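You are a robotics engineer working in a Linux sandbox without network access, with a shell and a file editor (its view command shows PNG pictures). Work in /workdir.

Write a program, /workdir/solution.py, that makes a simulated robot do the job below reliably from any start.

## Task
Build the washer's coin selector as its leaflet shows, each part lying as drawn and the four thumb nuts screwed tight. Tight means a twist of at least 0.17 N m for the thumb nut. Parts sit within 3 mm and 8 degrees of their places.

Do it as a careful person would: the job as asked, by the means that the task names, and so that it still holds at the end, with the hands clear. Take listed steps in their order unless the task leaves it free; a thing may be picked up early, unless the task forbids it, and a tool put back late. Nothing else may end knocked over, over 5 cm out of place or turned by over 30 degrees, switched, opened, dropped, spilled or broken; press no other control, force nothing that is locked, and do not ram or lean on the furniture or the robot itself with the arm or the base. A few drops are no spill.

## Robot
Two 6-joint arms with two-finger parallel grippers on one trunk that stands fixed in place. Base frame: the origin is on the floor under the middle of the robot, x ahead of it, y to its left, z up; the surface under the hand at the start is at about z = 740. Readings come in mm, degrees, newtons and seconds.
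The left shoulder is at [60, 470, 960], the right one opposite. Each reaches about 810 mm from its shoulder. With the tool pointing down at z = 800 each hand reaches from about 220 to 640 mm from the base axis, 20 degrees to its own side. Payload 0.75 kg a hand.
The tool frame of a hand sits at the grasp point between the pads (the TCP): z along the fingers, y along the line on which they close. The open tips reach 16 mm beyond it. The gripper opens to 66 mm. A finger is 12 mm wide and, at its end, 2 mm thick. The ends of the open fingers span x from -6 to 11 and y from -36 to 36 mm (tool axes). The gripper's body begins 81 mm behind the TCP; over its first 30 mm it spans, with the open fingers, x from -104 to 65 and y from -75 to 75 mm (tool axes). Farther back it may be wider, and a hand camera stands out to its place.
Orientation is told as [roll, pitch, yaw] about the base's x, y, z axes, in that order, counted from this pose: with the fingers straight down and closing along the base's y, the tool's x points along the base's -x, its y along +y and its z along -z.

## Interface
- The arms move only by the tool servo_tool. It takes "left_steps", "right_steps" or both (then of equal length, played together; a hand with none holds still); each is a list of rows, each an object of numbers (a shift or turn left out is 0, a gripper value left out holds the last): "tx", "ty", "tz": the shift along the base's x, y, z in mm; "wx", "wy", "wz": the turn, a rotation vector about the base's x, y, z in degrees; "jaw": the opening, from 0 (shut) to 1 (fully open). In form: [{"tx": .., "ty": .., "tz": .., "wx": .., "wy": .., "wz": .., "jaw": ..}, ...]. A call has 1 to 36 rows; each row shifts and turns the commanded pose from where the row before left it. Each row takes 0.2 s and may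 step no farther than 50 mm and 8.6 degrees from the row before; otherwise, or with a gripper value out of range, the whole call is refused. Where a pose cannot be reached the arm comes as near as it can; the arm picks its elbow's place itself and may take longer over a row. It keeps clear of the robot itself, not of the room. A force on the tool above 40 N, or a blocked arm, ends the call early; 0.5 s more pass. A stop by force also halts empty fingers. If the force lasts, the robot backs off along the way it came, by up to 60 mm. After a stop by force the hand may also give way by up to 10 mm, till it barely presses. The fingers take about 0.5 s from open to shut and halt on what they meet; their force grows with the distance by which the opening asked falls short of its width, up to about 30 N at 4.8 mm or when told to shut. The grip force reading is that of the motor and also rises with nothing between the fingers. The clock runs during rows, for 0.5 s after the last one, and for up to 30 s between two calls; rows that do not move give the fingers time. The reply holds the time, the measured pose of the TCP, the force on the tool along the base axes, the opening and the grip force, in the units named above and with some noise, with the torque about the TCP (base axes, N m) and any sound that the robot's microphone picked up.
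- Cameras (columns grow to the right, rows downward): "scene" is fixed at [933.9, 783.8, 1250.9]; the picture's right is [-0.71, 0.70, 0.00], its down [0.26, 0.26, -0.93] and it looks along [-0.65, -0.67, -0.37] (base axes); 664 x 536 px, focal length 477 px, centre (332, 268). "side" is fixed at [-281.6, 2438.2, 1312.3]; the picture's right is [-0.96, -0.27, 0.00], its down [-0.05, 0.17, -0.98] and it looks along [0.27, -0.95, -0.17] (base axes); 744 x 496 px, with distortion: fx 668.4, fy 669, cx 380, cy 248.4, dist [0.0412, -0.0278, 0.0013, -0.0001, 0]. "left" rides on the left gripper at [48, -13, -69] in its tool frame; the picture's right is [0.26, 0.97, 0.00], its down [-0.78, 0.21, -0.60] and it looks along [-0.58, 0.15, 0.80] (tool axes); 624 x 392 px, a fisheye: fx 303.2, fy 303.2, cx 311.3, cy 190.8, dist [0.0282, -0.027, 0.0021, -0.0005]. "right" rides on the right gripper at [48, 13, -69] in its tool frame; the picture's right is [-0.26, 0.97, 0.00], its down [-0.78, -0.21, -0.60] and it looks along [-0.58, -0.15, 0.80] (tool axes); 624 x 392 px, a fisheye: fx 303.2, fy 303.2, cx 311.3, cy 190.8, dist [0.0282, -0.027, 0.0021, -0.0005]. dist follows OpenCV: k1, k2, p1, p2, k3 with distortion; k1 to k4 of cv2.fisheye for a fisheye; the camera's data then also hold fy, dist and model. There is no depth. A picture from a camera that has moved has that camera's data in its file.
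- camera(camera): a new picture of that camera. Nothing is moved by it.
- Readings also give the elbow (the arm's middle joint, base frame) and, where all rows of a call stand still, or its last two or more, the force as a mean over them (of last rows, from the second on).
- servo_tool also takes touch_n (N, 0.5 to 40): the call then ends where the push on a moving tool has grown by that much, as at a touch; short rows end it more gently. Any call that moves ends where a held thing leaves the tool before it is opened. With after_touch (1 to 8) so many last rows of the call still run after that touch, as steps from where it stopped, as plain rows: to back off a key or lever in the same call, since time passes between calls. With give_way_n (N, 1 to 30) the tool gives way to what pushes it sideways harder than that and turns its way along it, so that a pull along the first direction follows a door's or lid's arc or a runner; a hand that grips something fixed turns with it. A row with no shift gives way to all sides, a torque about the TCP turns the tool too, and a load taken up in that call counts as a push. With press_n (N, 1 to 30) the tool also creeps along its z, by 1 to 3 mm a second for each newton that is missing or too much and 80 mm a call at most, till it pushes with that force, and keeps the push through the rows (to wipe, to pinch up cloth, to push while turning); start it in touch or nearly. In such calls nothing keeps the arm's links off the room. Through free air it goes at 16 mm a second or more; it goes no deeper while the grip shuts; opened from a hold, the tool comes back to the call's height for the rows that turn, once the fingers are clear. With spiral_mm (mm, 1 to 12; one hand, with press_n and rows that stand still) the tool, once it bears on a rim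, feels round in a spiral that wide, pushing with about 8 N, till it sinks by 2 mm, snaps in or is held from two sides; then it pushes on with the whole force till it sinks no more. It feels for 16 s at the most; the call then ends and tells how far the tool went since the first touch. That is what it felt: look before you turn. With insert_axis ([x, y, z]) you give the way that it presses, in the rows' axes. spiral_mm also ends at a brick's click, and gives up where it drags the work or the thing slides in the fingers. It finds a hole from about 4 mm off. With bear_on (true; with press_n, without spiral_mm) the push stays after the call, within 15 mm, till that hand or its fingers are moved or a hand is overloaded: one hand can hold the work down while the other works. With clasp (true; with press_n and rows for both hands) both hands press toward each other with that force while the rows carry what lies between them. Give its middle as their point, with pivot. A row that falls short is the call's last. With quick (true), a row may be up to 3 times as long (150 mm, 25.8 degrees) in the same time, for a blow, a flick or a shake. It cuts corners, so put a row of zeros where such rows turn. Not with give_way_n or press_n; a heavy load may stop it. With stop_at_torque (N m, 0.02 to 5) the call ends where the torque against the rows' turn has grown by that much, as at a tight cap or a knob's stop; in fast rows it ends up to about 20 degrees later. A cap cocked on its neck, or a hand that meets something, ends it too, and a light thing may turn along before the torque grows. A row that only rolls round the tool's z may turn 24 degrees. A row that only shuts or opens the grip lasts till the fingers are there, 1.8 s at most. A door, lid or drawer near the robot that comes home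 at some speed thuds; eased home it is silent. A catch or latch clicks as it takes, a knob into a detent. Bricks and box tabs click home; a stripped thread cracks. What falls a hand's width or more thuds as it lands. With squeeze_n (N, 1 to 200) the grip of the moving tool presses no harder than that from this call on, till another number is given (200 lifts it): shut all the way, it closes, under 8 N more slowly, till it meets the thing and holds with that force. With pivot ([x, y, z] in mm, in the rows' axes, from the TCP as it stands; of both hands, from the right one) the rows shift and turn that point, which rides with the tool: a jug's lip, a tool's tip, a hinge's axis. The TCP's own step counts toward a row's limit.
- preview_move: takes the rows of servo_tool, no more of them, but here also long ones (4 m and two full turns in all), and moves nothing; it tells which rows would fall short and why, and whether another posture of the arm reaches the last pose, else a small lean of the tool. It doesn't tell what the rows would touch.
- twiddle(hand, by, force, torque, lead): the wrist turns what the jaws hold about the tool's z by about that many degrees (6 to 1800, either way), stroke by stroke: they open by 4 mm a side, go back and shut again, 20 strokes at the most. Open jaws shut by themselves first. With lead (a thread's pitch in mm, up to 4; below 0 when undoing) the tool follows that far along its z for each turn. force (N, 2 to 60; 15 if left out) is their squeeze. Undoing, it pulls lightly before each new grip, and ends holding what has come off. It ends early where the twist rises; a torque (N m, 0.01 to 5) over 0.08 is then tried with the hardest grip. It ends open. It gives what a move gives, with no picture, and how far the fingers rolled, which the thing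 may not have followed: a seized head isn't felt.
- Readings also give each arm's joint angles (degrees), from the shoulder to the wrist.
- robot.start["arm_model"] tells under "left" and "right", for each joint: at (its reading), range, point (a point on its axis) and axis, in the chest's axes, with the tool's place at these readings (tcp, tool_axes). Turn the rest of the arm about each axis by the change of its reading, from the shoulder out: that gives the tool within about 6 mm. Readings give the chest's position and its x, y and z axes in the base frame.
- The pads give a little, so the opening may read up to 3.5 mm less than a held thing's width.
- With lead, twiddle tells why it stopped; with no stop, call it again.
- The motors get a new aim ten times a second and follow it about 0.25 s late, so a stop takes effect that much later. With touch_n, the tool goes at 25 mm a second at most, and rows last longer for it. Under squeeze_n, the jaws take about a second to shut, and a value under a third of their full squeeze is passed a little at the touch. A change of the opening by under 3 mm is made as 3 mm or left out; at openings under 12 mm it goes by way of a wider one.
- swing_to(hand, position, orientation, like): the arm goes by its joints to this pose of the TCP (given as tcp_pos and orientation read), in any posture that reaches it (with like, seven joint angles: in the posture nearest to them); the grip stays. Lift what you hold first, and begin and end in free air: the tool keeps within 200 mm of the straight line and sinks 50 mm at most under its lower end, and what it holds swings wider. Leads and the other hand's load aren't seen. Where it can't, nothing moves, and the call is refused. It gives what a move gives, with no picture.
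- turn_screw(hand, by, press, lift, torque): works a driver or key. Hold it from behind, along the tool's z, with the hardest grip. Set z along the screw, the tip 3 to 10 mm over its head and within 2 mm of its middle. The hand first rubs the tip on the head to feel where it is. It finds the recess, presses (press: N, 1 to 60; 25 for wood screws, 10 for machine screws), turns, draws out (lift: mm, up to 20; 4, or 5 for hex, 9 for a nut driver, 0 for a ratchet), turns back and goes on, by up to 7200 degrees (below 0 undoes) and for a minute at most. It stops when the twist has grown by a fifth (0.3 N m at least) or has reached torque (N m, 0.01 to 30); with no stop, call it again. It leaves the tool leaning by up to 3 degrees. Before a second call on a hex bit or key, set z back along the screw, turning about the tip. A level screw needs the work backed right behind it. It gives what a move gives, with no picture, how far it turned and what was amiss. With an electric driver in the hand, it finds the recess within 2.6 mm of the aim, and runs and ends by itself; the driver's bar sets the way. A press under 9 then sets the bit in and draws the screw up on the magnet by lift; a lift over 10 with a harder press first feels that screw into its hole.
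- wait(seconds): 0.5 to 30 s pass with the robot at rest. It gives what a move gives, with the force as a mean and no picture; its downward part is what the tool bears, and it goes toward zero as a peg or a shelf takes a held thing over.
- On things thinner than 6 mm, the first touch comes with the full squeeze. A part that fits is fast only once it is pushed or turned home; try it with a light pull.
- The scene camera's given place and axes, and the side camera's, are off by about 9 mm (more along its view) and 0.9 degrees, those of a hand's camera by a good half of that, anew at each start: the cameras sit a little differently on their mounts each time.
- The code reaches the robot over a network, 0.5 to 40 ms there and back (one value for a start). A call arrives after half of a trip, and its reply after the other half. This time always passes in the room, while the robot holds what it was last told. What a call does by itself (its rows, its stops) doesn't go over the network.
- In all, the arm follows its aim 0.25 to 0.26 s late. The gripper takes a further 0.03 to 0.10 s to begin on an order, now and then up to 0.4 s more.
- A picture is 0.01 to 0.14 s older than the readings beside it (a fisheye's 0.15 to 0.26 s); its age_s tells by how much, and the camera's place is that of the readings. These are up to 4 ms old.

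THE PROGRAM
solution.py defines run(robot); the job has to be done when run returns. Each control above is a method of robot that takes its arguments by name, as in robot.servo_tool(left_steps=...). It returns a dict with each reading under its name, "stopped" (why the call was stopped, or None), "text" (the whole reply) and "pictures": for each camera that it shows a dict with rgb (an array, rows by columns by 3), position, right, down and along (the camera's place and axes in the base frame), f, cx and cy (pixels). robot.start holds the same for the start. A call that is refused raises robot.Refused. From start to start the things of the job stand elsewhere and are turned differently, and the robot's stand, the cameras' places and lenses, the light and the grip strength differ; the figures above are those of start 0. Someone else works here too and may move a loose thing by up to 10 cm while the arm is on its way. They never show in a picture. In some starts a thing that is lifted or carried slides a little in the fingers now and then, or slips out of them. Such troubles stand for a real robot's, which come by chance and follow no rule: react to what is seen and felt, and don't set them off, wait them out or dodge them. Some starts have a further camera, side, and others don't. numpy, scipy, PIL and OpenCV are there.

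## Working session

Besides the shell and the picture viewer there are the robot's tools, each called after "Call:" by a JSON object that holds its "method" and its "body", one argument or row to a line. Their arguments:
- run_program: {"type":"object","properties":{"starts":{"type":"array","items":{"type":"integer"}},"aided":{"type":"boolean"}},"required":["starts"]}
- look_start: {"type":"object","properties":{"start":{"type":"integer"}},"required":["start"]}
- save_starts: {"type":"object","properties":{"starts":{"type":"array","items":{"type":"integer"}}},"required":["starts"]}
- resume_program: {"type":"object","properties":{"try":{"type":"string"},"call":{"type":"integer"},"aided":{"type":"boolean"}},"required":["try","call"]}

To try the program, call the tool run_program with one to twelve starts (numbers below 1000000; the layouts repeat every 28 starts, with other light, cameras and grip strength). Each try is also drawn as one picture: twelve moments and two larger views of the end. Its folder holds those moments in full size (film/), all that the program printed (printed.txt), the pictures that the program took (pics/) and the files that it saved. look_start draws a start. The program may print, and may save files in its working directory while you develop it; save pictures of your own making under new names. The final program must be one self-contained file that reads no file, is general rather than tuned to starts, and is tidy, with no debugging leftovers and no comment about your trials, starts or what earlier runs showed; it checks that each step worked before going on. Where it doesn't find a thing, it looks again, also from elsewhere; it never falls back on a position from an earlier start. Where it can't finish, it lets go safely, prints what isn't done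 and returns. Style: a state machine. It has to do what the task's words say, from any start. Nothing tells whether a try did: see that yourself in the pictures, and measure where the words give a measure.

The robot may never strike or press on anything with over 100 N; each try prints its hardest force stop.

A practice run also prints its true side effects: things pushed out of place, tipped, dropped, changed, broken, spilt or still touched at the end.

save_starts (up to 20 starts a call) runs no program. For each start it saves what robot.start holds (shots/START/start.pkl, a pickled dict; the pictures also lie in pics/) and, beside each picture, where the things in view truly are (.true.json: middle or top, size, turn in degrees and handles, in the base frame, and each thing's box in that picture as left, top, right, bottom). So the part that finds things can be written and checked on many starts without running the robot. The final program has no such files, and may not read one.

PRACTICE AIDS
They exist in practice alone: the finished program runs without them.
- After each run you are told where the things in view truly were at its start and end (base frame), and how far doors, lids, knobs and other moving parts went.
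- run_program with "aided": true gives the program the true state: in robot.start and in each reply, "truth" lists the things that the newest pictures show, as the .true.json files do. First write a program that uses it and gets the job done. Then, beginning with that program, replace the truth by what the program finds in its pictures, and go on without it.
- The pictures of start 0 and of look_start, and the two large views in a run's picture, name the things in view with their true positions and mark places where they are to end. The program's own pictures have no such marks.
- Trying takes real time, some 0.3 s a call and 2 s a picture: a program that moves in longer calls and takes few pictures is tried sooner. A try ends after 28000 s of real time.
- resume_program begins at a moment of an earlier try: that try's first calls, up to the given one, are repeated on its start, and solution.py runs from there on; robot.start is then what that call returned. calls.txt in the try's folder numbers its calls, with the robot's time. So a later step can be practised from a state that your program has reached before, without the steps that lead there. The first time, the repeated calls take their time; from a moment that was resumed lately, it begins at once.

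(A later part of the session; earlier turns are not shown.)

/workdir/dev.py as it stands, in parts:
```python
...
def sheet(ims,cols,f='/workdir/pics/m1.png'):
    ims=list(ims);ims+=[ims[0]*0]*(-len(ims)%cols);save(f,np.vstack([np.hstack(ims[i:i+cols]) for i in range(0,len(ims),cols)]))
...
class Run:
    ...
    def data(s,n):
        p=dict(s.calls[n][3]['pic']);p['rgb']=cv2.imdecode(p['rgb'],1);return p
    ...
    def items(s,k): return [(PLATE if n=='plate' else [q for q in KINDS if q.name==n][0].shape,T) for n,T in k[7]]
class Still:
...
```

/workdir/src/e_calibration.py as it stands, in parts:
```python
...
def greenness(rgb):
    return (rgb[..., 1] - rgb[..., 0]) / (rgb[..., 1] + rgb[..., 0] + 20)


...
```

```bash
cd /workdir && python3 dg.py 032 | grep -v '^$' | fold -w 4000 ; ls runs/032_start7/pics | head -5; grep -n "greenness" src/*.py; sed -n 1,60p dev.py
```

```text
032_start0 (1257) SURVEY SEARCH |75 roller R5/5 p-4 C.81 |107 shortr R0/0 p-4 C.91 |145 longra R>17/19 SLID SET_DOW |165 longra R20/20 p-6 C.88 |200 anvil R0/0 p-4 C.74 |235 magnet R15/15 p-4 C.65 |264 wedge R0/0 p-4 C.85 |290 switch R0/0 p-1(0.9) p-7 C.75 |318 lever R25/25 p-3 C.75 |359 cradle R10/10 p-5 C.76 |391 spacer R0/0 p-4 C.60 |429 spacer L0/0 p-4 C.67 |463 spacer R4/5 SLID p-5 C.55 |499 spacer L19/20 p-3 C.73 INSPECT |547 cover L30/30 p-4 C.47 |584 nut R0/0 p-6 C.83 [623! stroke right 288 0.16] TURN_NUx8 TQ [698! nip -0.03 friction 0.05 max 0.30] [708! nip -0.03 friction 0.05 max 0.38] |710 nut L0/0 p-6 C.72 [750! stroke left 288 0.16] TURN_NUx8 TQ [838! nip -0.04 friction 0.06 max 0.32] [855! nip -0.04 friction 0.06 max 0.35] |857 nut L>5/5 |859 nut L20/20 p-4 C.87 [891! stroke left 104 30.13] TURN_NUx21 TQ [1055! nip -0.03 friction -0.06 max 0.30] [1067! nip -0.03 friction -0.06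 max 0.38] |1069 nut R15/15 p-3x2 P-4 C.81 [1131! stroke right 288 0.09] TURN_NUx8 TQ [1227! nip -0.06 friction 0.01 max 0.34] [1245! nip -0.06 friction 0.01 max 0.28] INSPECT FINISH 
032_start11 (1662) SURVEY SEARCH |114 roller R24/25 p0(0.6) p-0(0.2) P-1(0.6) P-1(0.4) P-1(0.6) [169 servo_tool the right tool went since the first touch: [-0.9, -0.5, -9.3]] P-10 C.76 |177 shortr R20/20 SLID p-4 C.92 |216 longra R>16/15 SET_DOW |236 longra L10/10 p-5 C.91 |278 anvil R15/15 p-5 C.84 SEARCH |353 magnet R35/35 p0(2.2) p0(2.3) P0(0.6) P0(2.2) P0(1.2) [408 servo_tool the right tool went since the first touch: [-0.8, -0.9, -0.3]] P0(0.5) P0(1.2) P0(3.3) P0(0.3) P0(1.2) P0(0.9) [445 servo_tool the right tool went since the first touch: [-0.5, -0.6, 0.0]] P1(0.3) P0(2.5) P1(4.2) P1(2.1) P0(0.9) SET_DOW |483 magnet L15/15 seen0.05 SEARCH |492 magnet L15/15 SLID SET_DOW |512 magnet L15/15 p3(2.3) [546 servo_tool stopped in row 4 (left hand): the force on the tool passed it] p12(3.8) [565 swing_to stopped (left hand): the force on the tool passed its limit at ] P19(3.6) [568 servo_tool stopped in row 21 (left hand): the force on the tool passed i] P1(0.4) [573 swing_to stopped (left hand): the force on the tool passed its limit at ] [578 swing_to stopped (left hand): the force on the tool passed its limit at ] [579 swing_to stopped (left hand): the force on the tool passed its limit at ] [584 swing_to stopped (left hand): the force on the tool passed its limit at ] [585 swing_to stopped (left hand): the force on the tool passed its limit at ] P-3 [589 servo_tool the left tool went since the first touch: [7.8, -1.4, 20.1] |] P17(11.0) P-2 C.72 |615 wedge R20/20 p-2 C.76 |646 switch R10/10 SLID p0(0.2) p-10 C.87 |674 lever R>0/0 SET_DOW |696 lever L0/0 SLID p-4 C.76 |728 cradle L>35/52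 SET_DOW [751 servo_tool left hand out of reach, approached as far as the arm can: row] |751 cradle L0/0 SLID p-5 C.84 |777 spacer L0/0 p-5 C.74 |806 spacer L0/0 p-2 C.71 |836 spacer L15/15 p-4 C.70 |865 spacer L30/31 p-4 C.19 C.14x2 [908! not home] SEARCH |915 spacer R>40/38 SET_DOW |935 spacer R20/20 p-3 C.68 INSPECT |982 cover L5/5 p-4 C.60 |1018 nut L0/0 p-4 C.80 [1050! stroke left 288 0.24] TURN_NUx8 TQ [1121! nip -0.04 friction -0.02 max 0.41] [1129! nip -0.04 friction -0.02 max 0.38] |1131 nut L5/5 SLID p-5 C.78 [1160! stroke left 288 0.24] TURN_NUx8 TQ [1238! nip -0.02 friction 0.03 max 0.33] [1251! nip -0.02 friction 0.03 max 0.32] |1253 nut L15/15 p-3 C.65 [1288! stroke right 288 0.25] TURN_NUx8 TQ [1378! nip -0.05 friction 0.06 max 0.29] [1387! nip -0.05 friction 0.06 max 0.33] |1389 nut L34/35 p-3 C.69 [1427! stroke right 112 35.17] TURN_NUx18 [1587! doubt nut 0.71] C.54(z0.7,xy0.5,a2) [1592! stroke right 112 35.16] TURN_NUx3 [1616! doubt nut 0.09] C.54(z-0.2,xy0.4,a2) [1621! stroke right 112 35.16] TURN_NU TQ [1640! nip -0.01 friction 0.07 max 0.31] [1650! nip -0.01 friction 0.07 max 0.40] INSPECT FINISH 
032_start15 (1379) SURVEY SEARCH |75 roller R5/5 p-4 C.80 |114 shortr R0/0 p-5 C.88 |143 longra R>26/24 SET_DOW |163 longra R15/15 p-4 C.87 |201 anvil R0/0 p-4 C.80 |237 magnet R14/15 SLID p-4 C.59 |272 wedge R0/1 near0.17 [278! give up hold] |280 wedge R0/0 seen0.08 SEARCH |288 wedge R1/0 p-4 C.84 |326 switch R0/1 |328 switch R0/0 p-5 C.90 |360 lever R25/25 p-5 C.77 |395 cradle R5/5 p-5 C.81 |428 spacer L0/0 SLID p-4 C.74 |461 spacer R9/10 p-5 C.62 |492 spacer L19/20 SET_DOW |531 spacer R0/0 SLID p-3 C.75 |564 spacer L19/20 p-0(1.3)x2 P-1(0.8) P-8 P-1(0.6) P-2(1.0) P-8 C.66 INSPECT |667 cover L30/30 p-4 C.51 |700 nut L0/0 p-5 C.79 [732! stroke left 288 0.08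] TURN_NUx8 TQ [815! nip -0.04 friction 0.02 max 0.30] [829! nip -0.04 friction 0.02 max 0.32] |831 nut R0/0 p-3 C.78 [865! stroke right 288 0.07] TURN_NUx8 TQ [936! nip -0.03 friction 0.06 max 0.34] [944! nip -0.03 friction 0.06 max 0.32] |946 nut L20/20 p-4 C.82 [977! stroke left 112 29.95] TURN_NUx20 TQ [1146! doubt nut -0.00] C.71(z-2.5,xy1.5,a4) [1151! stroke left 112 29.95] TURN_NU TQ [1169! doubt nut -0.05] C.69(z-2.1,xy1.2,a2) [1174! stroke left 112 29.95] TURN_NU TQ [1199! nip -0.11 friction 0.07 max 0.26] [1216! nip -0.11 friction 0.07 max 0.36] |1218 nut L>35/23 near0.35 SET_DOW |1238 nut R0/0 p-4 C.53 [1269! stroke right 288 0.07] TURN_NUx8 TQ [1348! nip -0.04 friction 0.05 max 0.36] [1367! nip -0.04 friction 0.05 max 0.42] INSPECT FINISH 
032_start22 (1372) SURVEY SEARCH |75 roller R0/0 p-4 C.80 |104 shortr R0/0 seen0.05 SEARCH |112 shortr R5/5 SLID p-4 C.88 |150 longra R20/20 SLID p-4 C.86 |188 anvil R0/0 p-3 C.77 |217 magnet R0/1 SLID p-2(1.0) p-2(0.9) P-2(0.8) P-2(0.9) P-2 C.70 |274 wedge R40/40 SLID SET_DOW |294 wedge R0/0 p-4 C.83 |320 switch R15/15 SLID p-4 C.81 |358 lever R>25/43 SLID SET_DOW |378 lever R0/0 SLID p-3 C.78 |418 cradle R0/0 p-4 C.81 |457 spacer R0/0 p-3 C.70 |495 spacer L>45/33 SET_DOW |516 spacer R0/0 SLID p-4 C.66(z0.6,xy0.5,a4) |555 spacer L20/20 SLID p-5 C.70 |594 spacer R20/20 p-2 C.66 INSPECT |644 cover L>5/5 SET_DOW |666 cover R0/0 p-6 C.62 |705 nut R0/0 p-5 C.85 [743! stroke right 288 0.12] TURN_NUx8 TQ [821! nip -0.05 friction 0.07 max 0.35] [835! nip -0.05 friction 0.07 max 0.34] |837 nut R0/0 p-2(1.2) p-8 P-2(0.8) P-8 C.85(z3.9,xy1.1,a3) [882! stroke right 288 0.12] TURN_NUx8 TQ [956! nip -0.09 friction 0.02 max 0.39] [964! nip -0.09 friction 0.02 max 0.36] |966 nut L20/20 s0.5 p-5 C.78 [1006! stroke right 288 0.11] TURN_NUx8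 TQ [1086! nip -0.02 friction 0.03 max 0.32] [1094! nip -0.02 friction 0.03 max 0.42] |1096 nut R25/25 SLID SET_DOW |1116 nut R15/15 p-5 C.85 [1152! stroke right 128 24.10] TURN_NUx18 [1311! doubt nut -0.03] C.81(z-0.8,xy0.6,a2) [1316! stroke right 144 35.11] TURN_NU TQ [1351! nip -0.05 friction 0.07 max 0.38] [1360! nip -0.05 friction 0.07 max 0.40] INSPECT FINISH 
032_start3 (1312) SURVEY |71 roller R5/5 p-5 C.83 |103 shortr R>25/42 SET_DOW |123 shortr R0/0 SLID p-4 C.87 |158 longra R20/20 p-5 C.86 |191 anvil R5/5 p-1(2.1) p-2(1.4) P-1(1.9) P-6 C.80 |251 magnet R15/15 p-3 C.66 |286 wedge R0/0 p-4 C.83 |315 switch R0/0 p0(1.1) p0(0.8) P1(2.4) P1(2.5) P-4 C.80 |375 lever R>0/0 SET_DOW |395 lever L10/10 p-5 C.75 |433 cradle R>25/37 SLID SET_DOW |454 cradle R10/10 p-5 C.81 |480 spacer L0/0 p-5 C.74 |515 spacer R5/5 p-6 C.60 |550 spacer L20/20 p-6 C.72 |589 spacer R30/30 SLID p-4 C.64 INSPECT |632 cover L35/35 s0.5 p-5 C.59 |666 nut L0/0 p-6 C.79 [704! stroke left 288 0.22] TURN_NUx8 TQ [782! nip -0.08 friction 0.06 max 0.30] [796! nip -0.08 friction 0.06 max 0.37] |798 nut R5/5 p-3 C.54 [838! stroke right 288 0.26] TURN_NUx8 TQ [918! doubt nut -0.07] C.76(z2.5,xy2.0,a3) [923! stroke right 288 0.26] TURN_NU TQ [938! nip -0.09 friction 0.07 max 0.33] [946! nip -0.09 friction 0.07 max 0.28] |948 nut L20/20 p-5 C.64 [982! stroke left 112 34.73] TURN_NUx20 TQ [1155! nip -0.04 friction -0.08 max 0.40] [1172! nip -0.04 friction -0.08 max 0.43] |1174 nut L40/40 p-5 C.59 [1212! stroke right 288 0.36] TURN_NUx8 TQ [1291! nip -0.09 friction 0.01 max 0.40] [1299! nip -0.09 friction 0.01 max 0.38] INSPECT FINISH 
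032_start7 (207) SURVEYx4 FINISH 
032_start8 (1062) SURVEY |71 roller R24/24 p-2(1.1) p-9 C.88 |108 shortr R15/15 p-4 C.94 |139 longra L28/26 SLID p-4 C.94 |172 anvil R15/15 p-4 C.89 |211 magnet R36/35 P0(1.0) P0(1.8) P0(2.0) [254 servo_tool the right tool went since the first touch: [-0.5, 0.0, -0.3]] P0(2.6) P0(0.5) P0(0.3) P0(0.8) [298 servo_tool the right tool went since the first touch: [0.4, 0.3, -0.2]] P0(1.0) SET_DOW |318 magnet L15/15 SLID SET_DOW |340 magnet L15/15 p-4 C.72 |375 wedge L0/0 SLID p-5 C.89 |410 switch R10/10 SLID SET_DOW |431 switch L10/10 p-4 C.82 |467 lever R>5/5 SET_DOW |488 lever L0/0 p-5 C.79 |523 cradle R>1/0 SET_DOW |546 cradle L0/0 p-2(0.8) p-8 C.83 |585 spacer L>35/39 SET_DOW |605 spacer L0/0 SLID p-4 C.76 |637 spacer L15/15 p-5 C.66 |672 spacer L6/5 p-6 C.70(z-0.1,xy0.5,a4) |704 spacer R20/20 p-5 C.69 INSPECT |747 cover L5/6 SLID p-2(0.4) p-3 C.35(z22.9,xy1.3,a1) C.28 C.30(z-1.8,xy0.8,a0) [792! not home] SEARCHx6 INSPECT SEARCHx19 FINISH 
032_start9 (1549) SURVEY SEARCHx2 |79 roller R>25/40 SET_DOW |99 roller L20/20 SLID p-0(0.2) p-1(0.9) P-10 C.89 |146 shortr R15/15 SLID p-4 C.93 |177 longra R>0/0 SET_DOW |197 longra L10/10 seen0.06 SEARCH |209 longra L25/24 p-5 C.84 |242 anvil R15/15 p-5 C.79 |279 magnet L>28/34 near0.16 [290! give up hold] |292 magnet L>32/23 seen0.20 SEARCH |301 magnet L31/30 SLID P-1(1.9) P-1(2.5) P-1(1.8) [344 servo_tool the left tool went since the first touch: [-1.4, 0.8, -0.1]] P-1(1.3) P-1(2.6) P-1(3.9) P-1(1.2)x2 P-1(2.7) SET_DOW |384 magnet L20/20 SET_DOW |411 magnet L20/20 p-3 C.63(z0.3,xy0.9,a13) C.64 |449 wedge L0/0 p-5 C.88 |478 switch R10/10 p-5 C.83 |514 lever R>1/0 SET_DOW |536 lever L5/5 p-2 C.26 C.24x2 [572! not home] SEARCHx2 |582 lever L>17/15 near0.23 [597! give up hold] |599 lever L>19/11 seen0.33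 SEARCHx2 |611 lever L>10/52 SET_DOW |632 lever L0/0 p-5 C.77 |666 cradle R>30/18 SLID SET_DOW |687 cradle L0/0 p-4 C.77 |728 spacer L0/0 p-3 C.73 |757 spacer L5/5 p-6 C.68 |795 spacer L15/15 p-4 C.72 |830 spacer L35/35 p-5 C.66 INSPECT |877 cover L10/10 seen0.49 p-6 C.64 |910 nut L0/0 p-3 C.89 [942! stroke left 288 0.07] TURN_NUx8 TQ [1019! nip -0.04 friction 0.06 max 0.26] [1031! nip -0.04 friction 0.06 max 0.27] |1033 nut L5/5 p-5 C.63 [1069! stroke left 176 12.03] TURN_NUx13 TQ [1175! nip -0.10 friction 0.01 max 0.28] [1183! nip -0.10 friction 0.01 max 0.30] |1185 nut R0/0 SLID p-5 C.85 [1215! stroke right 288 0.08] TURN_NUx8 TQ [1297! nip -0.05 friction 0.03 max 0.34] [1314! nip -0.05 friction 0.03 max 0.38] |1316 nut R20/20 SLID p-5 C.81 [1345! stroke right 112 35.09] TURN_NUx20 TQ [1518! nip -0.05 friction -0.01 max 0.39] [1537! nip -0.05 friction -0.01 max 0.31] INSPECT FINISH 
000_left.json
000_left.png
000_right.json
000_right.png
000_scene.json
src/e_calibration.py:37:def greenness(rgb):
src/e_calibration.py:46:    green = np.clip((greenness(rgb) - 0.02) / 0.06, 0, 1) * seen
src/h_finding.py:7:    green = np.clip(greenness(picture.smooth) / 0.08, -1, 1)[..., None] * np.full(3, 60.0) + 128
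src/h_finding.py:17:        votes += np.sign(greenness(rgb) - 0.02) * seen / np.linalg.norm(points - picture.eye, axis=2) ** 4
src/h_finding.py:61:        odd = np.where(on_green, np.maximum(np.minimum(odd, unlike_mat), np.minimum(unlike_mat, 1 - greenness(rgb) / 0.04)), odd)
"""exec the sources into this namespace + drawing helpers"""
import glob as _g, pickle, json, time, sys, glob
from scipy.optimize import least_squares
for _f in sorted(_g.glob('/workdir/src/*.py')): exec(compile(open(_f).read(),_f,'exec'))
np.set_printoptions(precision=2,suppress=True,linewidth=200)
def save(f,im): cv2.imwrite(f,np.ascontiguousarray(im[...,::-1]))
def loadpic(f):
    p=json.load(open(f.replace('.png','.json'))); p['rgb']=cv2.imread(f)[...,::-1].copy(); return p
def camT(p): return pose(Rotation.from_matrix(np.array([p['right'],p['down'],p['along']]).T).as_matrix(),p['position'])
def overlay(pic,items,z=2,crop=None,size=None,text=None,r=1.0):
    if crop is not None:
        (u,v),half=crop;z=size/(2*half);o=np.array([u-half,v-half])
        im=cv2.warpAffine(pic.rgb,np.array([[z,0,-o[0]*z],[0,z,-o[1]*z]]),(size,size),flags=cv2.INTER_CUBIC)
    else:
        o=np.array([-.5+.5/z]*2);im=cv2.resize(pic.rgb,None,fx=z,fy=z,interpolation=cv2.INTER_CUBIC)
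    for shape,T in items:
        _,px,_,sil=pic.trace(shape,T)
        for p,s in zip(px,sil): cv2.circle(im,tuple(int(a) for a in (p-o)*z*16),int(16*r),(255,0,255) if s else (0,255,255),-1,cv2.LINE_AA,4)
    im=np.ascontiguousarray(im[::-1,::-1])
    if text:
        for i,l in enumerate(text.split('\n')): cv2.putText(im,l,(3,13+14*i),0,.45,(0,0,0),3);cv2.putText(im,l,(3,13+14*i),0,.45,(255,255,255),1)
    return im
def sheet(ims,cols,f='/workdir/pics/m1.png'):
    ims=list(ims);ims+=[ims[0]*0]*(-len(ims)%cols);save(f,np.vstack([np.hstack(ims[i:i+cols]) for i in range(0,len(ims),cols)]))
def note(*a): print(*[f"{x:.2f}" if isinstance(x,(float,np.floating)) else x for x in a])
def keep(*a,**k): pass
class Run:
    def __init__(s,d):
        s.log=pickle.load(open(d+'/log.pkl','rb'));s.calls={e[1]:e for e in s.log if e[0]!='keep'};s.keeps=[e for e in s.log if e[0]=='keep']
    def data(s,n):
        p=dict(s.calls[n][3]['pic']);p['rgb']=cv2.imdecode(p['rgb'],1);return p
    def picture(s,k):
        p=Picture(s.data(k[3]),k[4],[(fingers(round(k[6])),k[5],1.)]);p.tool=k[5];p.opening=k[6];p.data=s.data(k[3]);return p
    def items(s,k): return [(PLATE if n=='plate' else [q for q in KINDS if q.name==n][0].shape,T) for n,T in k[7]]
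class Still:
    def __init__(s,n): s.start=pickle.load(open(f'/workdir/shots/{n}/start.pkl','rb'))
def checkpoint(*a): pass
def load_state(d,n=None,start=0):
    import io
    S=pickle.load(open(f'/workdir/runs/{d}/states.pkl','rb'));n=max(k for k in S if n is None or k<=n)
    back=dict([((k.name,"kind"),k) for k in KINDS]+[((k.name,"seat",i),T) for k in KINDS for i,T in enumerate(k.seats)])
    class U(pickle.Unpickler):
        def persistent_load(self,p): return None if p[0]=="robot" else globals()[p[1]] if p[0]=="class" else p[1] if p[0]=="reply" else back[p]
    return U(io.BytesIO(S[n])).load()
```

```bash
cd /workdir && cat src/e_calibration.py | sed -n 1,75p && cat > t42.py <<'EOF'
from dev import *
R=Run('runs/032_start7')
ns=[n for n,e in sorted(R.calls.items()) if isinstance(e[3],dict) and 'pic' in e[3] and n<72]
print(len(ns))
ims=[]
for n in ns[::3][:12]:
    d=R.data(n);g=greenness(cv2.GaussianBlur(d['rgb'],(0,0),1.5).astype(float))
    ims.append(np.vstack([cv2.resize(d['rgb'][::-1,::-1],(312,196)),cv2.resize(np.uint8(np.clip(g[::-1,::-1,None]/0.08*128+128,0,255)*np.ones(3)),(312,196))]))
sheet(ims,6)
EOF
python3 t42.py
```

```text
# ------------------------------------------------------------------------------------------------ calibration

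def find_mount(arm, pictures):
    """Finds where the camera sits against the open fingers, from the mean of pictures with various backgrounds."""
    opening = pictures[0].opening
    mean = Picture({**pictures[0].data, "rgb": np.mean([p.rgb for p in pictures], axis=0, dtype=np.float32)}, arm.given_mount)
    shape = finger_edges(opening)
    points, pixels, normals, _ = mean.trace(shape, np.eye(4))
    cores = mean.project(np.array([3, opening / 2 + 3, -5]) * np.c_[np.ones(len(points)), np.sign(points[:, 1]), np.ones(len(points))])
    outward = 4 * normals * np.sign(((pixels - cores) * normals).sum(1, keepdims=True))
    steps = np.arange(-19.5, 20, 1.5)
    offsets = np.stack(np.meshgrid(steps[3:-3], steps[3:-3], steps), -1).reshape(-1, 3)
    tried = mean.project(points[None, ::2] + offsets[:, None])
    outer, inner = (np.log(mean.colours(tried + k * outward[::2]).max(-1) + 25) for k in (1, -1))
    best = offsets[np.clip(outer - inner, -0.7, 0.7).mean(1).argmax()]
    fit = fit_pose(shape, [mean], pose(t=best), stiffness(0.35, 6), (8, 6, 4, 3, 2), np.eye(4))
    note("mount", arm.side, step_between(np.eye(4), fit.T), fit.score)  #D
    if fit.score > 0.7:
        arm.mount = inverse(fit.T) @ arm.given_mount
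    return fit.score > 0.7


def level_grid(frame, us, vs):
    """Points of a frame's level plane, with rows along its first axis and columns along its second."""
    return carry(frame, np.stack(np.meshgrid(us, vs, [0], indexing="ij"), -1)[:, :, 0])


def top_view(picture, points):
    """The colours at a grid of points, and where the picture shows them."""
    pixels = picture.project(points)
    seen = picture.shows(points.reshape(-1, 3), pixels.reshape(-1, 2))
    return picture.colours(pixels), seen.reshape(points.shape[:2])


def greenness(rgb):
    return (rgb[..., 1] - rgb[..., 0]) / (rgb[..., 1] + rgb[..., 0] + 20)


def guess_plate(picture):
    """The pose of the grey, plate-sized patch in the green mat, with a score from 0 to 1."""
    steps = np.arange(-80, 81) * 4.0
    points = level_grid(pose(t=picture.onto(picture.centre + [0, -70], PLATE_TOP)), steps, steps)
    rgb, seen = top_view(picture, points)
    green = np.clip((greenness(rgb) - 0.02) / 0.06, 0, 1) * seen
    grey = np.clip(3.5 - 10 * np.ptp(rgb, axis=2) / (rgb.max(2) + 20), 0, 1) * (1 - green) * seen
    best = (0.0, np.eye(4))
    grid = level_grid(np.eye(4), steps[45:-45], steps[45:-45])
    for turn in range(-110, -69, 5):
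        outside = (np.abs(grid @ spin(turn * EZ))[..., :2] - [97, 67]).max(-1)
        inner, outer = (((outside > low) & (outside < low + 18)).astype(np.float32) for low in (-20, 2))
        shares = [cv2.filter2D(layer.astype(np.float32), -1, ring / ring.sum(), borderType=cv2.BORDER_CONSTANT)
                  for layer, ring in ((grey - green, inner), (green, outer))]
        score = np.minimum(*shares) + 0.5 * (shares[0] + shares[1])
        if score.max() / 2 > best[0]:
            best = (score.max() / 2, pose(spin(turn * EZ), points[np.unravel_index(score.argmax(), score.shape)]))
    return best


def search_plate(picture, guess, spread, tries):
    """Fits the plate from a rough guess, then from poses scattered round the best so far by `spread` mm."""
    random = np.random.default_rng(0)
    best = Fit(guess)
    for attempt in range(tries):
        scatter = random.normal(size=6) * spread * [0.3, 0.3, 0.3, 0.5, 0.5, 0.8] * (attempt > 0)
        start = picture.best_shift(PLATE, nudged(best.T if attempt % 2 else guess, scatter), int(2 * spread))[1]
        fit = fit_pose(PLATE, [picture], start, stiffness(3, 10), (12, 8, 6, 4, 3, 2))
        best = fit if fit.score > best.score else best
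        if best.score > 0.5 and attempt >= 2:
            break
    return best


class Calibration:
34
```

View /workdir/pics/m1.png

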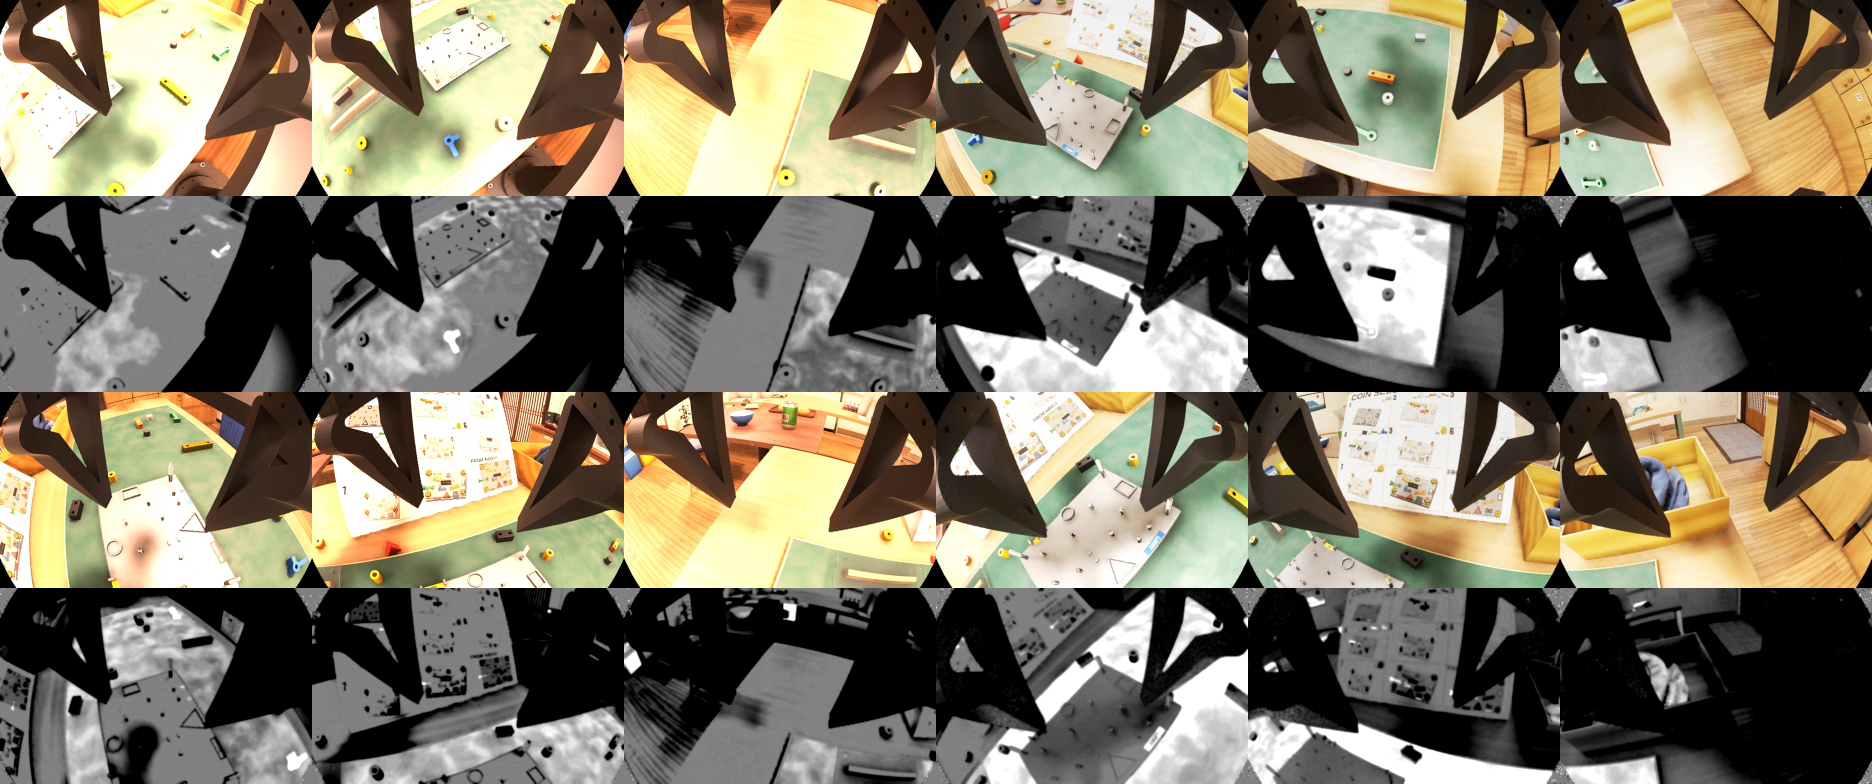

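```bash
cd /workdir && cat > t42.py <<'EOF'
from dev import *
R=Run('runs/032_start7')
ns=[n for n,e in sorted(R.calls.items()) if isinstance(e[3],dict) and 'pic' in e[3]]
ims=[]
for n in ns:
    d=R.data(n)
    if R.calls[n][2].get('camera')=='left' and n<125:
        rgb=d['rgb'];g=rgb.mean(2)
        ims.append(cv2.resize(rgb[::-1,::-1],(312,196)).copy());cv2.putText(ims[-1],f"{n} m{g.mean():.0f} md{np.median(g):.0f} s{(rgb.max(2)>252).mean():.2f}",(3,190),0,.5,(255,0,0),1)
print(R.calls[ns[0]][:3], {k:v for k,v in d.items() if k!='rgb'})
sheet(ims[:36],6)
EOF
python3 t42.py
```

```text
('camera', 5, {'camera': 'left'}) {'position': array([ 505.3, -478.8,  975. ]), 'right': array([0.26, 0.97, 0.04]), 'down': array([ 0.65, -0.2 ,  0.74]), 'along': array([ 0.72, -0.17, -0.67]), 'f': 303.2, 'cx': 311.3, 'cy': 190.8, 'fy': 303.2, 'dist': array([ 0.03, -0.03,  0.  , -0.  ]), 'model': 'fisheye', 'age_s': 0.23, 'call': 207}
```

View /workdir/pics/m1.png

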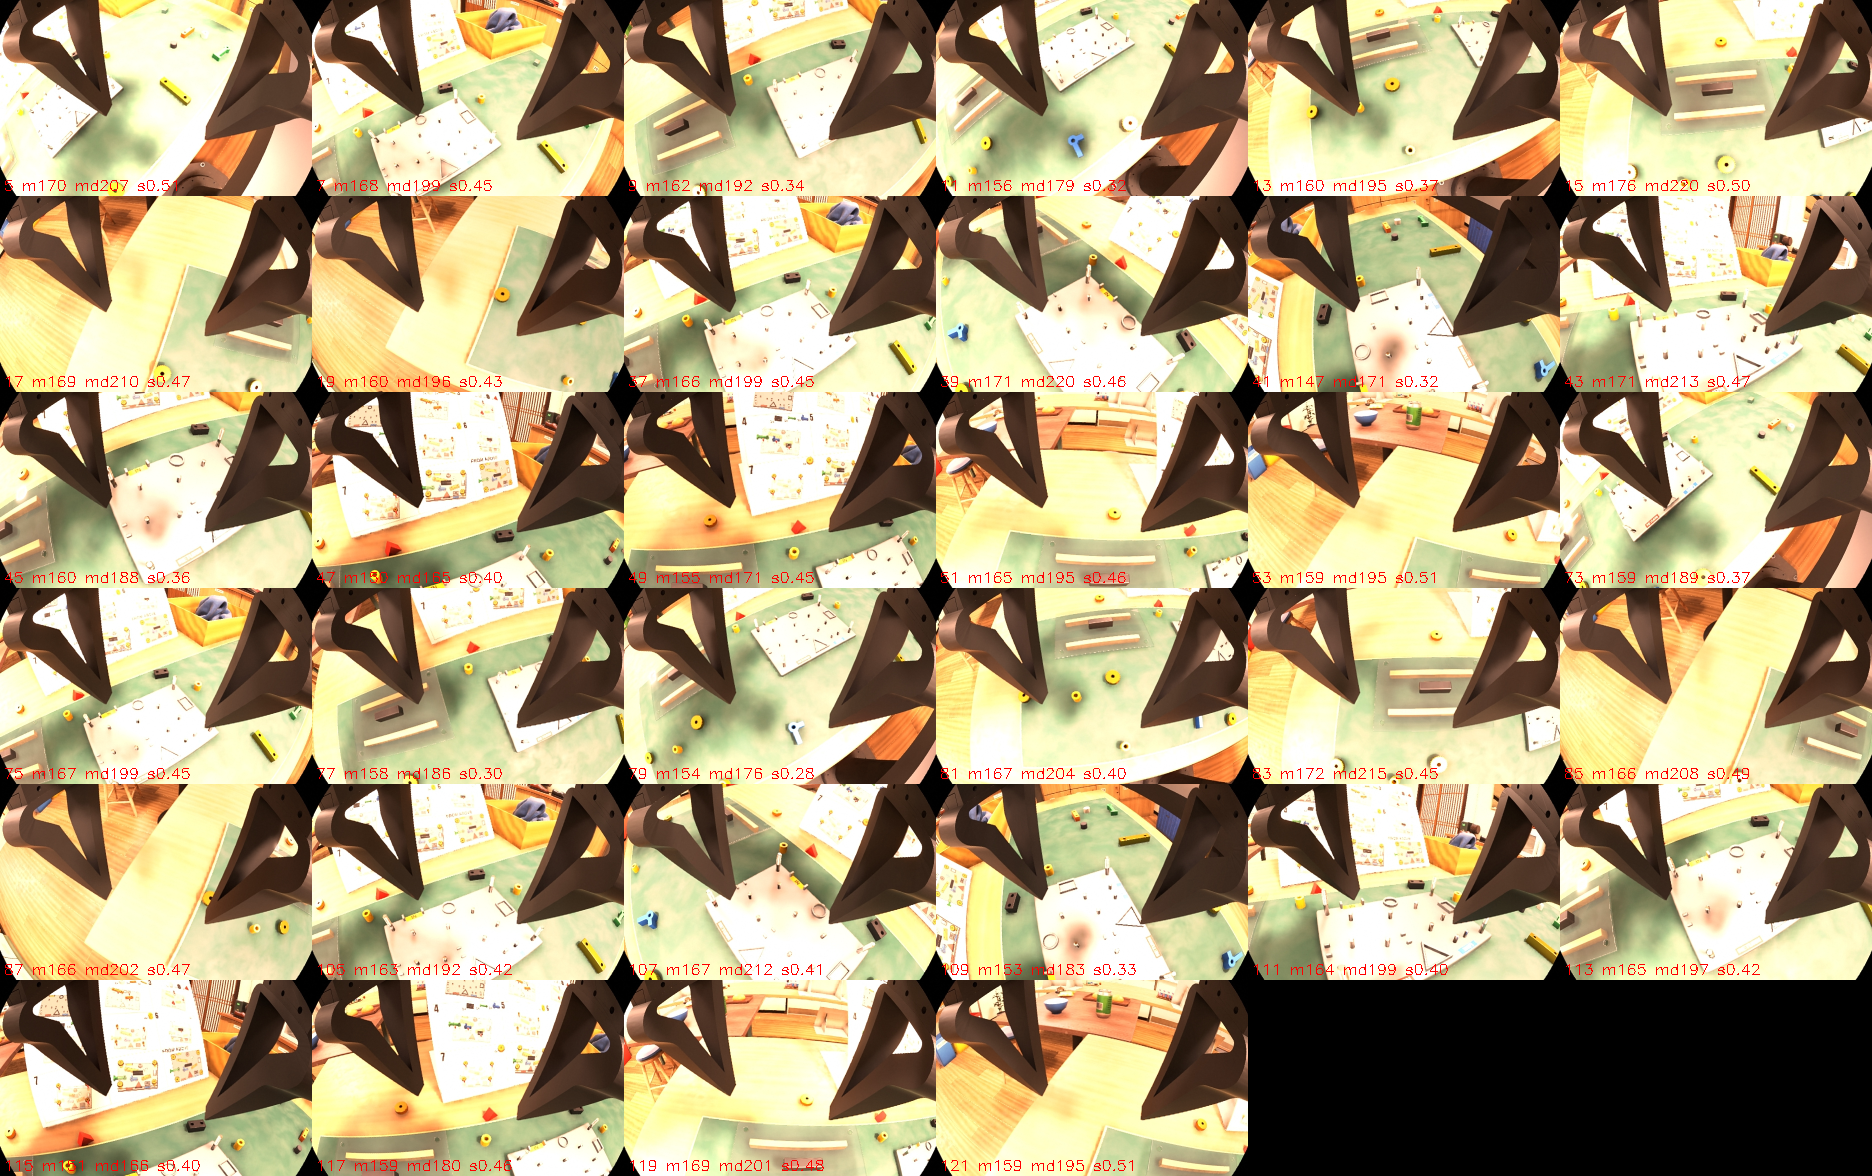

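```bash
cd /workdir && ls shots | tr '\n' ' '; cat > t43.py <<'EOF'
from dev import *
import os
rows=[]
for s in sorted(map(int,os.listdir('shots'))):
    st=Still(s).start
    for h in('left','right'):
        rgb=st['pictures'][h]['rgb'];g=rgb.mean(2);m=g>3
        rows.append((g[m].mean(),(rgb.max(2)>252).mean(),*(rgb[m].mean(0)/g[m].mean()),s,h))
rows.sort(key=lambda r:-r[0])
for r in rows[:14]+rows[-6:]: print(np.array(r[:5]),r[5:])
print(np.percentile([r[0] for r in rows],[0,5,25,50,75,95,100]))
ims=[]
for r in rows[:18]+rows[-6:]:
    im=cv2.resize(Still(r[5]).start['pictures'][r[6]]['rgb'][::-1,::-1],(312,196)).copy();cv2.putText(im,f"{r[5]}{r[6][0]} m{r[0]:.0f} s{r[1]:.2f}",(3,190),0,.5,(255,0,0),1);ims.append(im)
sheet(ims,6)
EOF
python3 t43.py
```

```text
0 1 10 11 12 13 14 15 16 17 18 19 2 20 21 22 23 24 25 26 27 3 4 5 6 7 8 9 [166.83   0.39   1.13   1.05   0.82] (7, 'left')
[162.69   0.39   1.04   1.07   0.89] (25, 'left')
[162.03   0.28   1.01   1.06   0.93] (1, 'right')
[157.34   0.26   1.01   1.05   0.94] (24, 'left')
[154.28   0.17   1.01   1.06   0.93] (24, 'right')
[153.94   0.26   1.11   1.06   0.83] (15, 'right')
[149.89   0.08   1.02   1.07   0.91] (19, 'left')
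[147.8    0.23   1.1    1.06   0.84] (25, 'right')
[147.11   0.07   1.     1.06   0.94] (11, 'left')
[146.1    0.05   1.04   1.06   0.91] (23, 'left')
[145.77   0.     1.     1.05   0.94] (16, 'left')
[143.62   0.19   1.06   1.07   0.87] (22, 'right')
[142.98   0.16   1.13   1.06   0.81] (15, 'left')
[141.84   0.13   1.11   1.05   0.84] (7, 'right')
[109.57   0.     1.     1.07   0.93] (22, 'left')
[106.9    0.     1.13   1.06   0.8 ] (19, 'right')
[106.89   0.     1.09   1.07   0.83] (18, 'right')
[106.22   0.     1.11   1.05   0.84] (8, 'left')
[101.85   0.     1.14   1.04   0.82] (3, 'right')
[94.29  0.    1.13  1.07  0.8 ] (9, 'right')
[ 94.29 106.72 122.48 132.07 141.82 158.51 166.83]
```

View /workdir/pics/m1.png

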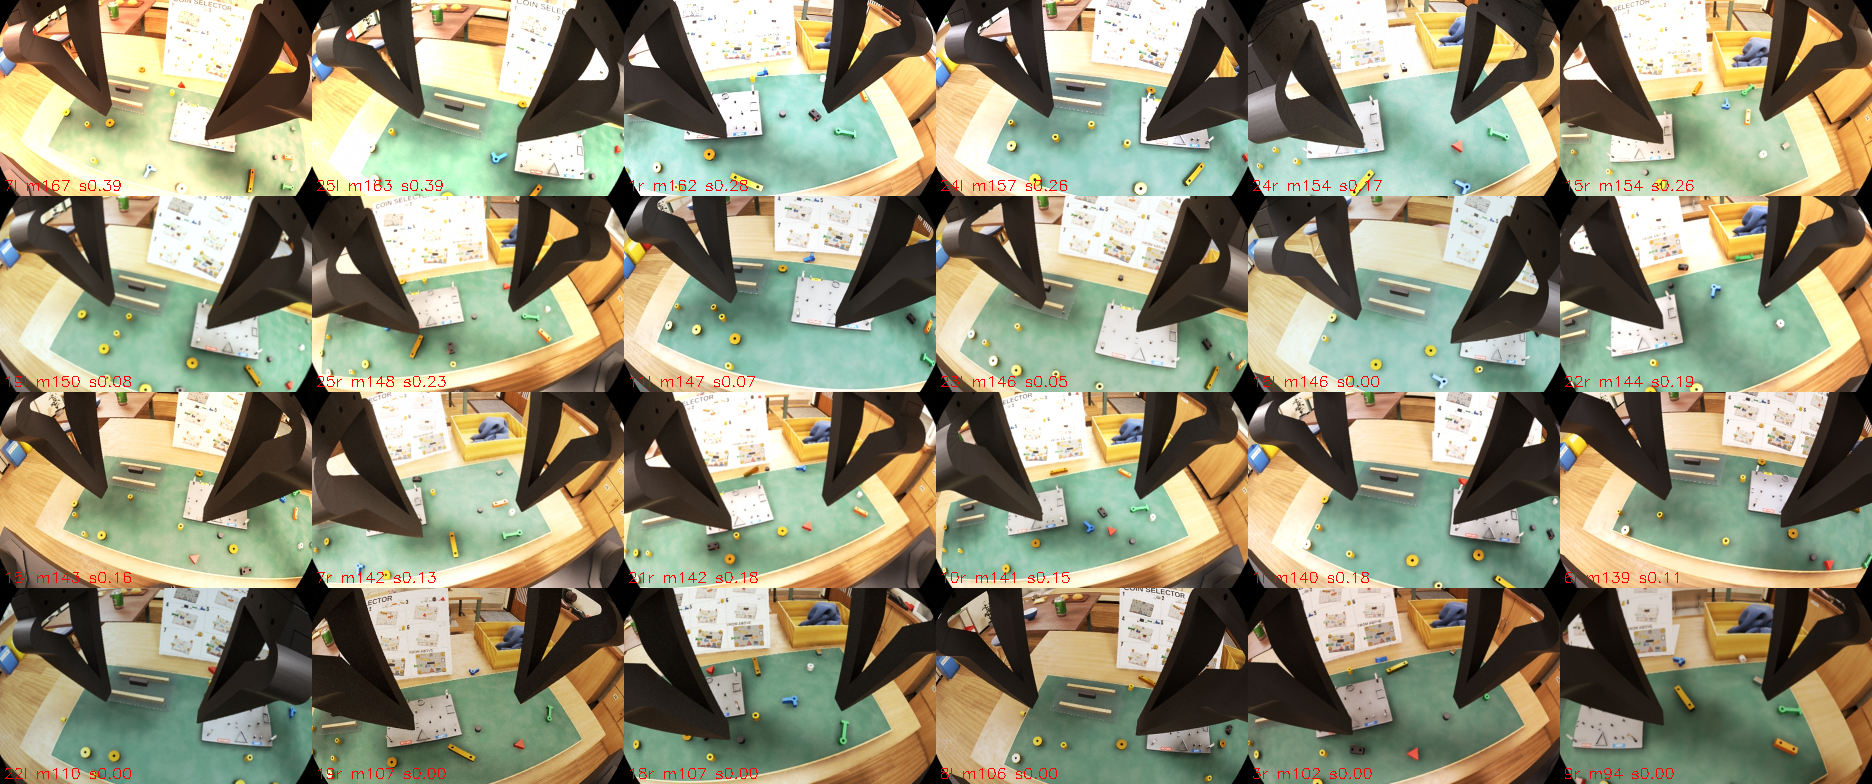

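```bash
cd /workdir && awk -F'[][]' '$2>=745 && $2<=830' runs/032_start8/notes.txt | grep -v " down " | cut -c1-170 | head -70; cat vk.py; python3 vk.py 032_start8:760-795:load,check
```

```text
[745]   sight 0.68 263 [ 0.27 -0.15  0.16  0.59 -0.46 -0.22]
[747]   sight 0.67 465 [ 0.   -0.04 -0.13  1.32 -0.1   0.32]
[747]   INSPECT wedge 0.77 [ 0.36  0.32 -0.04 -0.69 -0.51 -0.49]
[747]   INSPECT long ramp 0.89 [ 1.04 -0.59 -0.09 -0.07  0.42 -0.33]
[747]   INSPECT short ramp 0.92 [ 0.15 -0.09 -0.17 -0.02  0.18 -0.18]
[747]   INSPECT spacer 0.74 [ 1.81 -0.01  0.45 -0.26 -0.58 -0.08]
[747]   INSPECT spacer 0.74 [ 0.64 -1.24 -0.18 -0.43 -0.4  -0.48]
[747]   INSPECT spacer 0.74 [ 0.82  0.35  0.11  0.4  -0.7   0.1 ]
[747]   INSPECT switch 0.83 [ 0.5  -0.3  -0.64  0.41  0.13 -0.32]
[747]   INSPECT anvil 0.82 [ 0.26 -0.56  0.07 -0.15  0.26 -0.97]
[747]   INSPECT roller 0.84 [ 0.74 -0.75 -0.13  0.17 -0.3  -0.22]
[747]   INSPECT lever 0.77 [ 0.78 -0.52  0.11 -0.17 -0.57 -0.38]
[747]   INSPECT cradle 0.83 [ 0.52  0.02 -0.43 -0.37 -0.16 -0.23]
[747]   INSPECT magnet 0.73 [ 0.15 -0.19 -0.01 -0.19 -0.24 -0.73]
[747]   INSPECT spacer 0.72 [ 0.76  1.03  0.98 -0.03 -0.64 -0.29]
[747] == choose spacer right
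[747]   plan cover left cost 0.34 seat leans 5.00 5.50 width 12 [537.75 327.85 774.84]
[747] == approach cover right
[750]   seen 0.61 [-0.92 -0.52 -0.34  0.41 -0.67 -0.67]
[750] == grasp cover left
[754]   near 0.73 0.50 [ 0.   -0.61 -0.12 -0.95  0.15 -0.72]
[757]   near 0.74 0.59 [ 0.1  -0.36 -0.07 -0.23  0.04 -0.46]
[760]   near 0.74 0.54 [ 0.14 -0.09  0.   -0.03 -0.07 -0.17]
[761]   gentle 13.80 7.20 [ 0.01  0.41 -0.05 -2.1   1.74 -3.11]
[762]   grip 13.20 of 12 32.80 [ 0.01  0.41 -0.05 -2.    1.74 -3.11]
[764] ! slid? 0.47 0.61 [ 0.97 -0.95  0.57 -2.14  0.44 -3.93]
[764]   load 0.61 0.38 [0. 0. 0. 0. 0. 0.] [ 0.24  0.44 14.02]
[764] == carry cover left
[766]   load 0.63 0.48 [-0.48 -1.05  0.01  0.89  0.09 -0.1 ] [ 1.13  0.53 13.92]
[766]   sight 0.82 116 [ 0.   -0.21 -0.32 -0.32 -0.36  0.59]
[766] == insert cover left
[769]   load 0.64 0.47 [-0.48 -0.93 -0.03  0.91  0.1   0.04] [ 1.15  0.54 14.06]
[769]   sight 0.85 118 [ 0.06 -0.05 -0.3  -0.36 -0.64  0.73]
[772]   load 0.64 0.45 [-0.46 -0.64 -0.16  0.84  0.12  0.06] [ 1.08  0.56 14.07]
[772]   sight 0.82 111 [ 0.05 -0.11 -0.4  -0.46 -0.27  0.27]
[775]   load 0.63 0.45 [-0.36 -0.32 -0.19  0.81  0.14  0.21] [ 1.05  0.58 14.23]
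[775]   sight 0.83 119 [ 0.03 -0.08 -0.28 -0.29 -0.64  0.66]
[778]   load 0.64 0.44 [-0.2  -0.28 -0.24  0.91  0.1  -0.08] [ 1.15  0.54 13.94]
[778]   sight 0.80 111 [ 0.02 -0.13 -0.36 -0.34 -0.26  0.57]
[780]   load 0.65 0.44 [-0.18 -0.39 -0.42  0.92  0.13  0.1 ] [ 1.16  0.57 14.11]
[780]   sight 0.84 117 [ 0.07 -0.12 -0.31 -0.17 -0.53  0.56]
[780]   peck 0 [-0.33  0.13 19.5 ] catch 21.00
[782]   load 0.66 0.44 [-0.07 -0.61 -0.43  0.92  0.17  0.27] [ 1.16  0.61 14.28]
[782]   sight 0.83 115 [ 0.07 -0.17 -0.23 -0.21 -0.49  0.51]
[782]   peck 0 [-0.05 -0.26 18.48] catch 21.00
[782] == put_home cover left
[783]   home [-1.57 -1.25 -0.11  2.89 -3.24 17.65]
[785] == check cover left
[786]   sight 0.76 267 [ 0.19 -0.09 -0.2  -0.31 -0.42  0.39]
[788]   sight 0.59 308 [-0.07  0.03  0.13  0.18  0.05  0.12]
[788]   CHECK cover 2 0.35 [-1.21 -0.08  0.01  0.96  0.93 22.86]
[790]   sight 0.67 298 [-0.05 -0.06  0.04  0.24  0.58 -0.21]
[790]   CHECK cover 3 0.28 [-0.49 -0.18 -0.26 -0.25  0.77 -1.17]
[792]   sight 0.67 341 [ 0.15  0.08  0.1   0.34 -0.09  0.06]
[792]   CHECK cover 4 0.30 [ 0.19  0.01 -0.06 -0.44  0.61 -1.75]
[792] ! not home
[792] == choose cover left
[792] == search cover left
[798]   finds cover 0.44 [500.  43.]; cover 0.37 [470. -12.]; cover 0.31 [528. 114.]; cover 0.25 [414. 107.]; cover 0.24 [ 614. -132.];
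[798] == choose cover left
[798] == search cover left
[802]   finds cover 0.34 [494.  23.];
[802] == choose cover left
[802] == search cover left
[807]   finds
[807] == choose cover right
[807] == search cover right
[812]   finds cover 0.28 [572. 331.];
[812] == choose cover left
[812] == search cover left
"""vk.py run:from-to:tag ... crops of kept pictures"""
from dev import *
ims=[];R={}
for a in sys.argv[1:]:
    d,rng,tag=a.split(':');lo,_,hi=rng.partition('-');r=R.setdefault(d,None) or Run('runs/'+d);R[d]=r
    for k in r.keeps:
        if int(lo)<=k[2]<=int(hi or lo) and k[1] in tag.split(','):
            p=r.picture(k);it=r.items(k);S,T=it[0];c=T[:3,3];ims.append(overlay(p,it,crop=(p.project(c),(min(S.reach,100)+8)*303/np.linalg.norm(c-p.eye)),size=300,text=f'{k[2]} {k[1]}',r=.8))
sheet(ims,min(5,len(ims)));print(len(ims))
12
```

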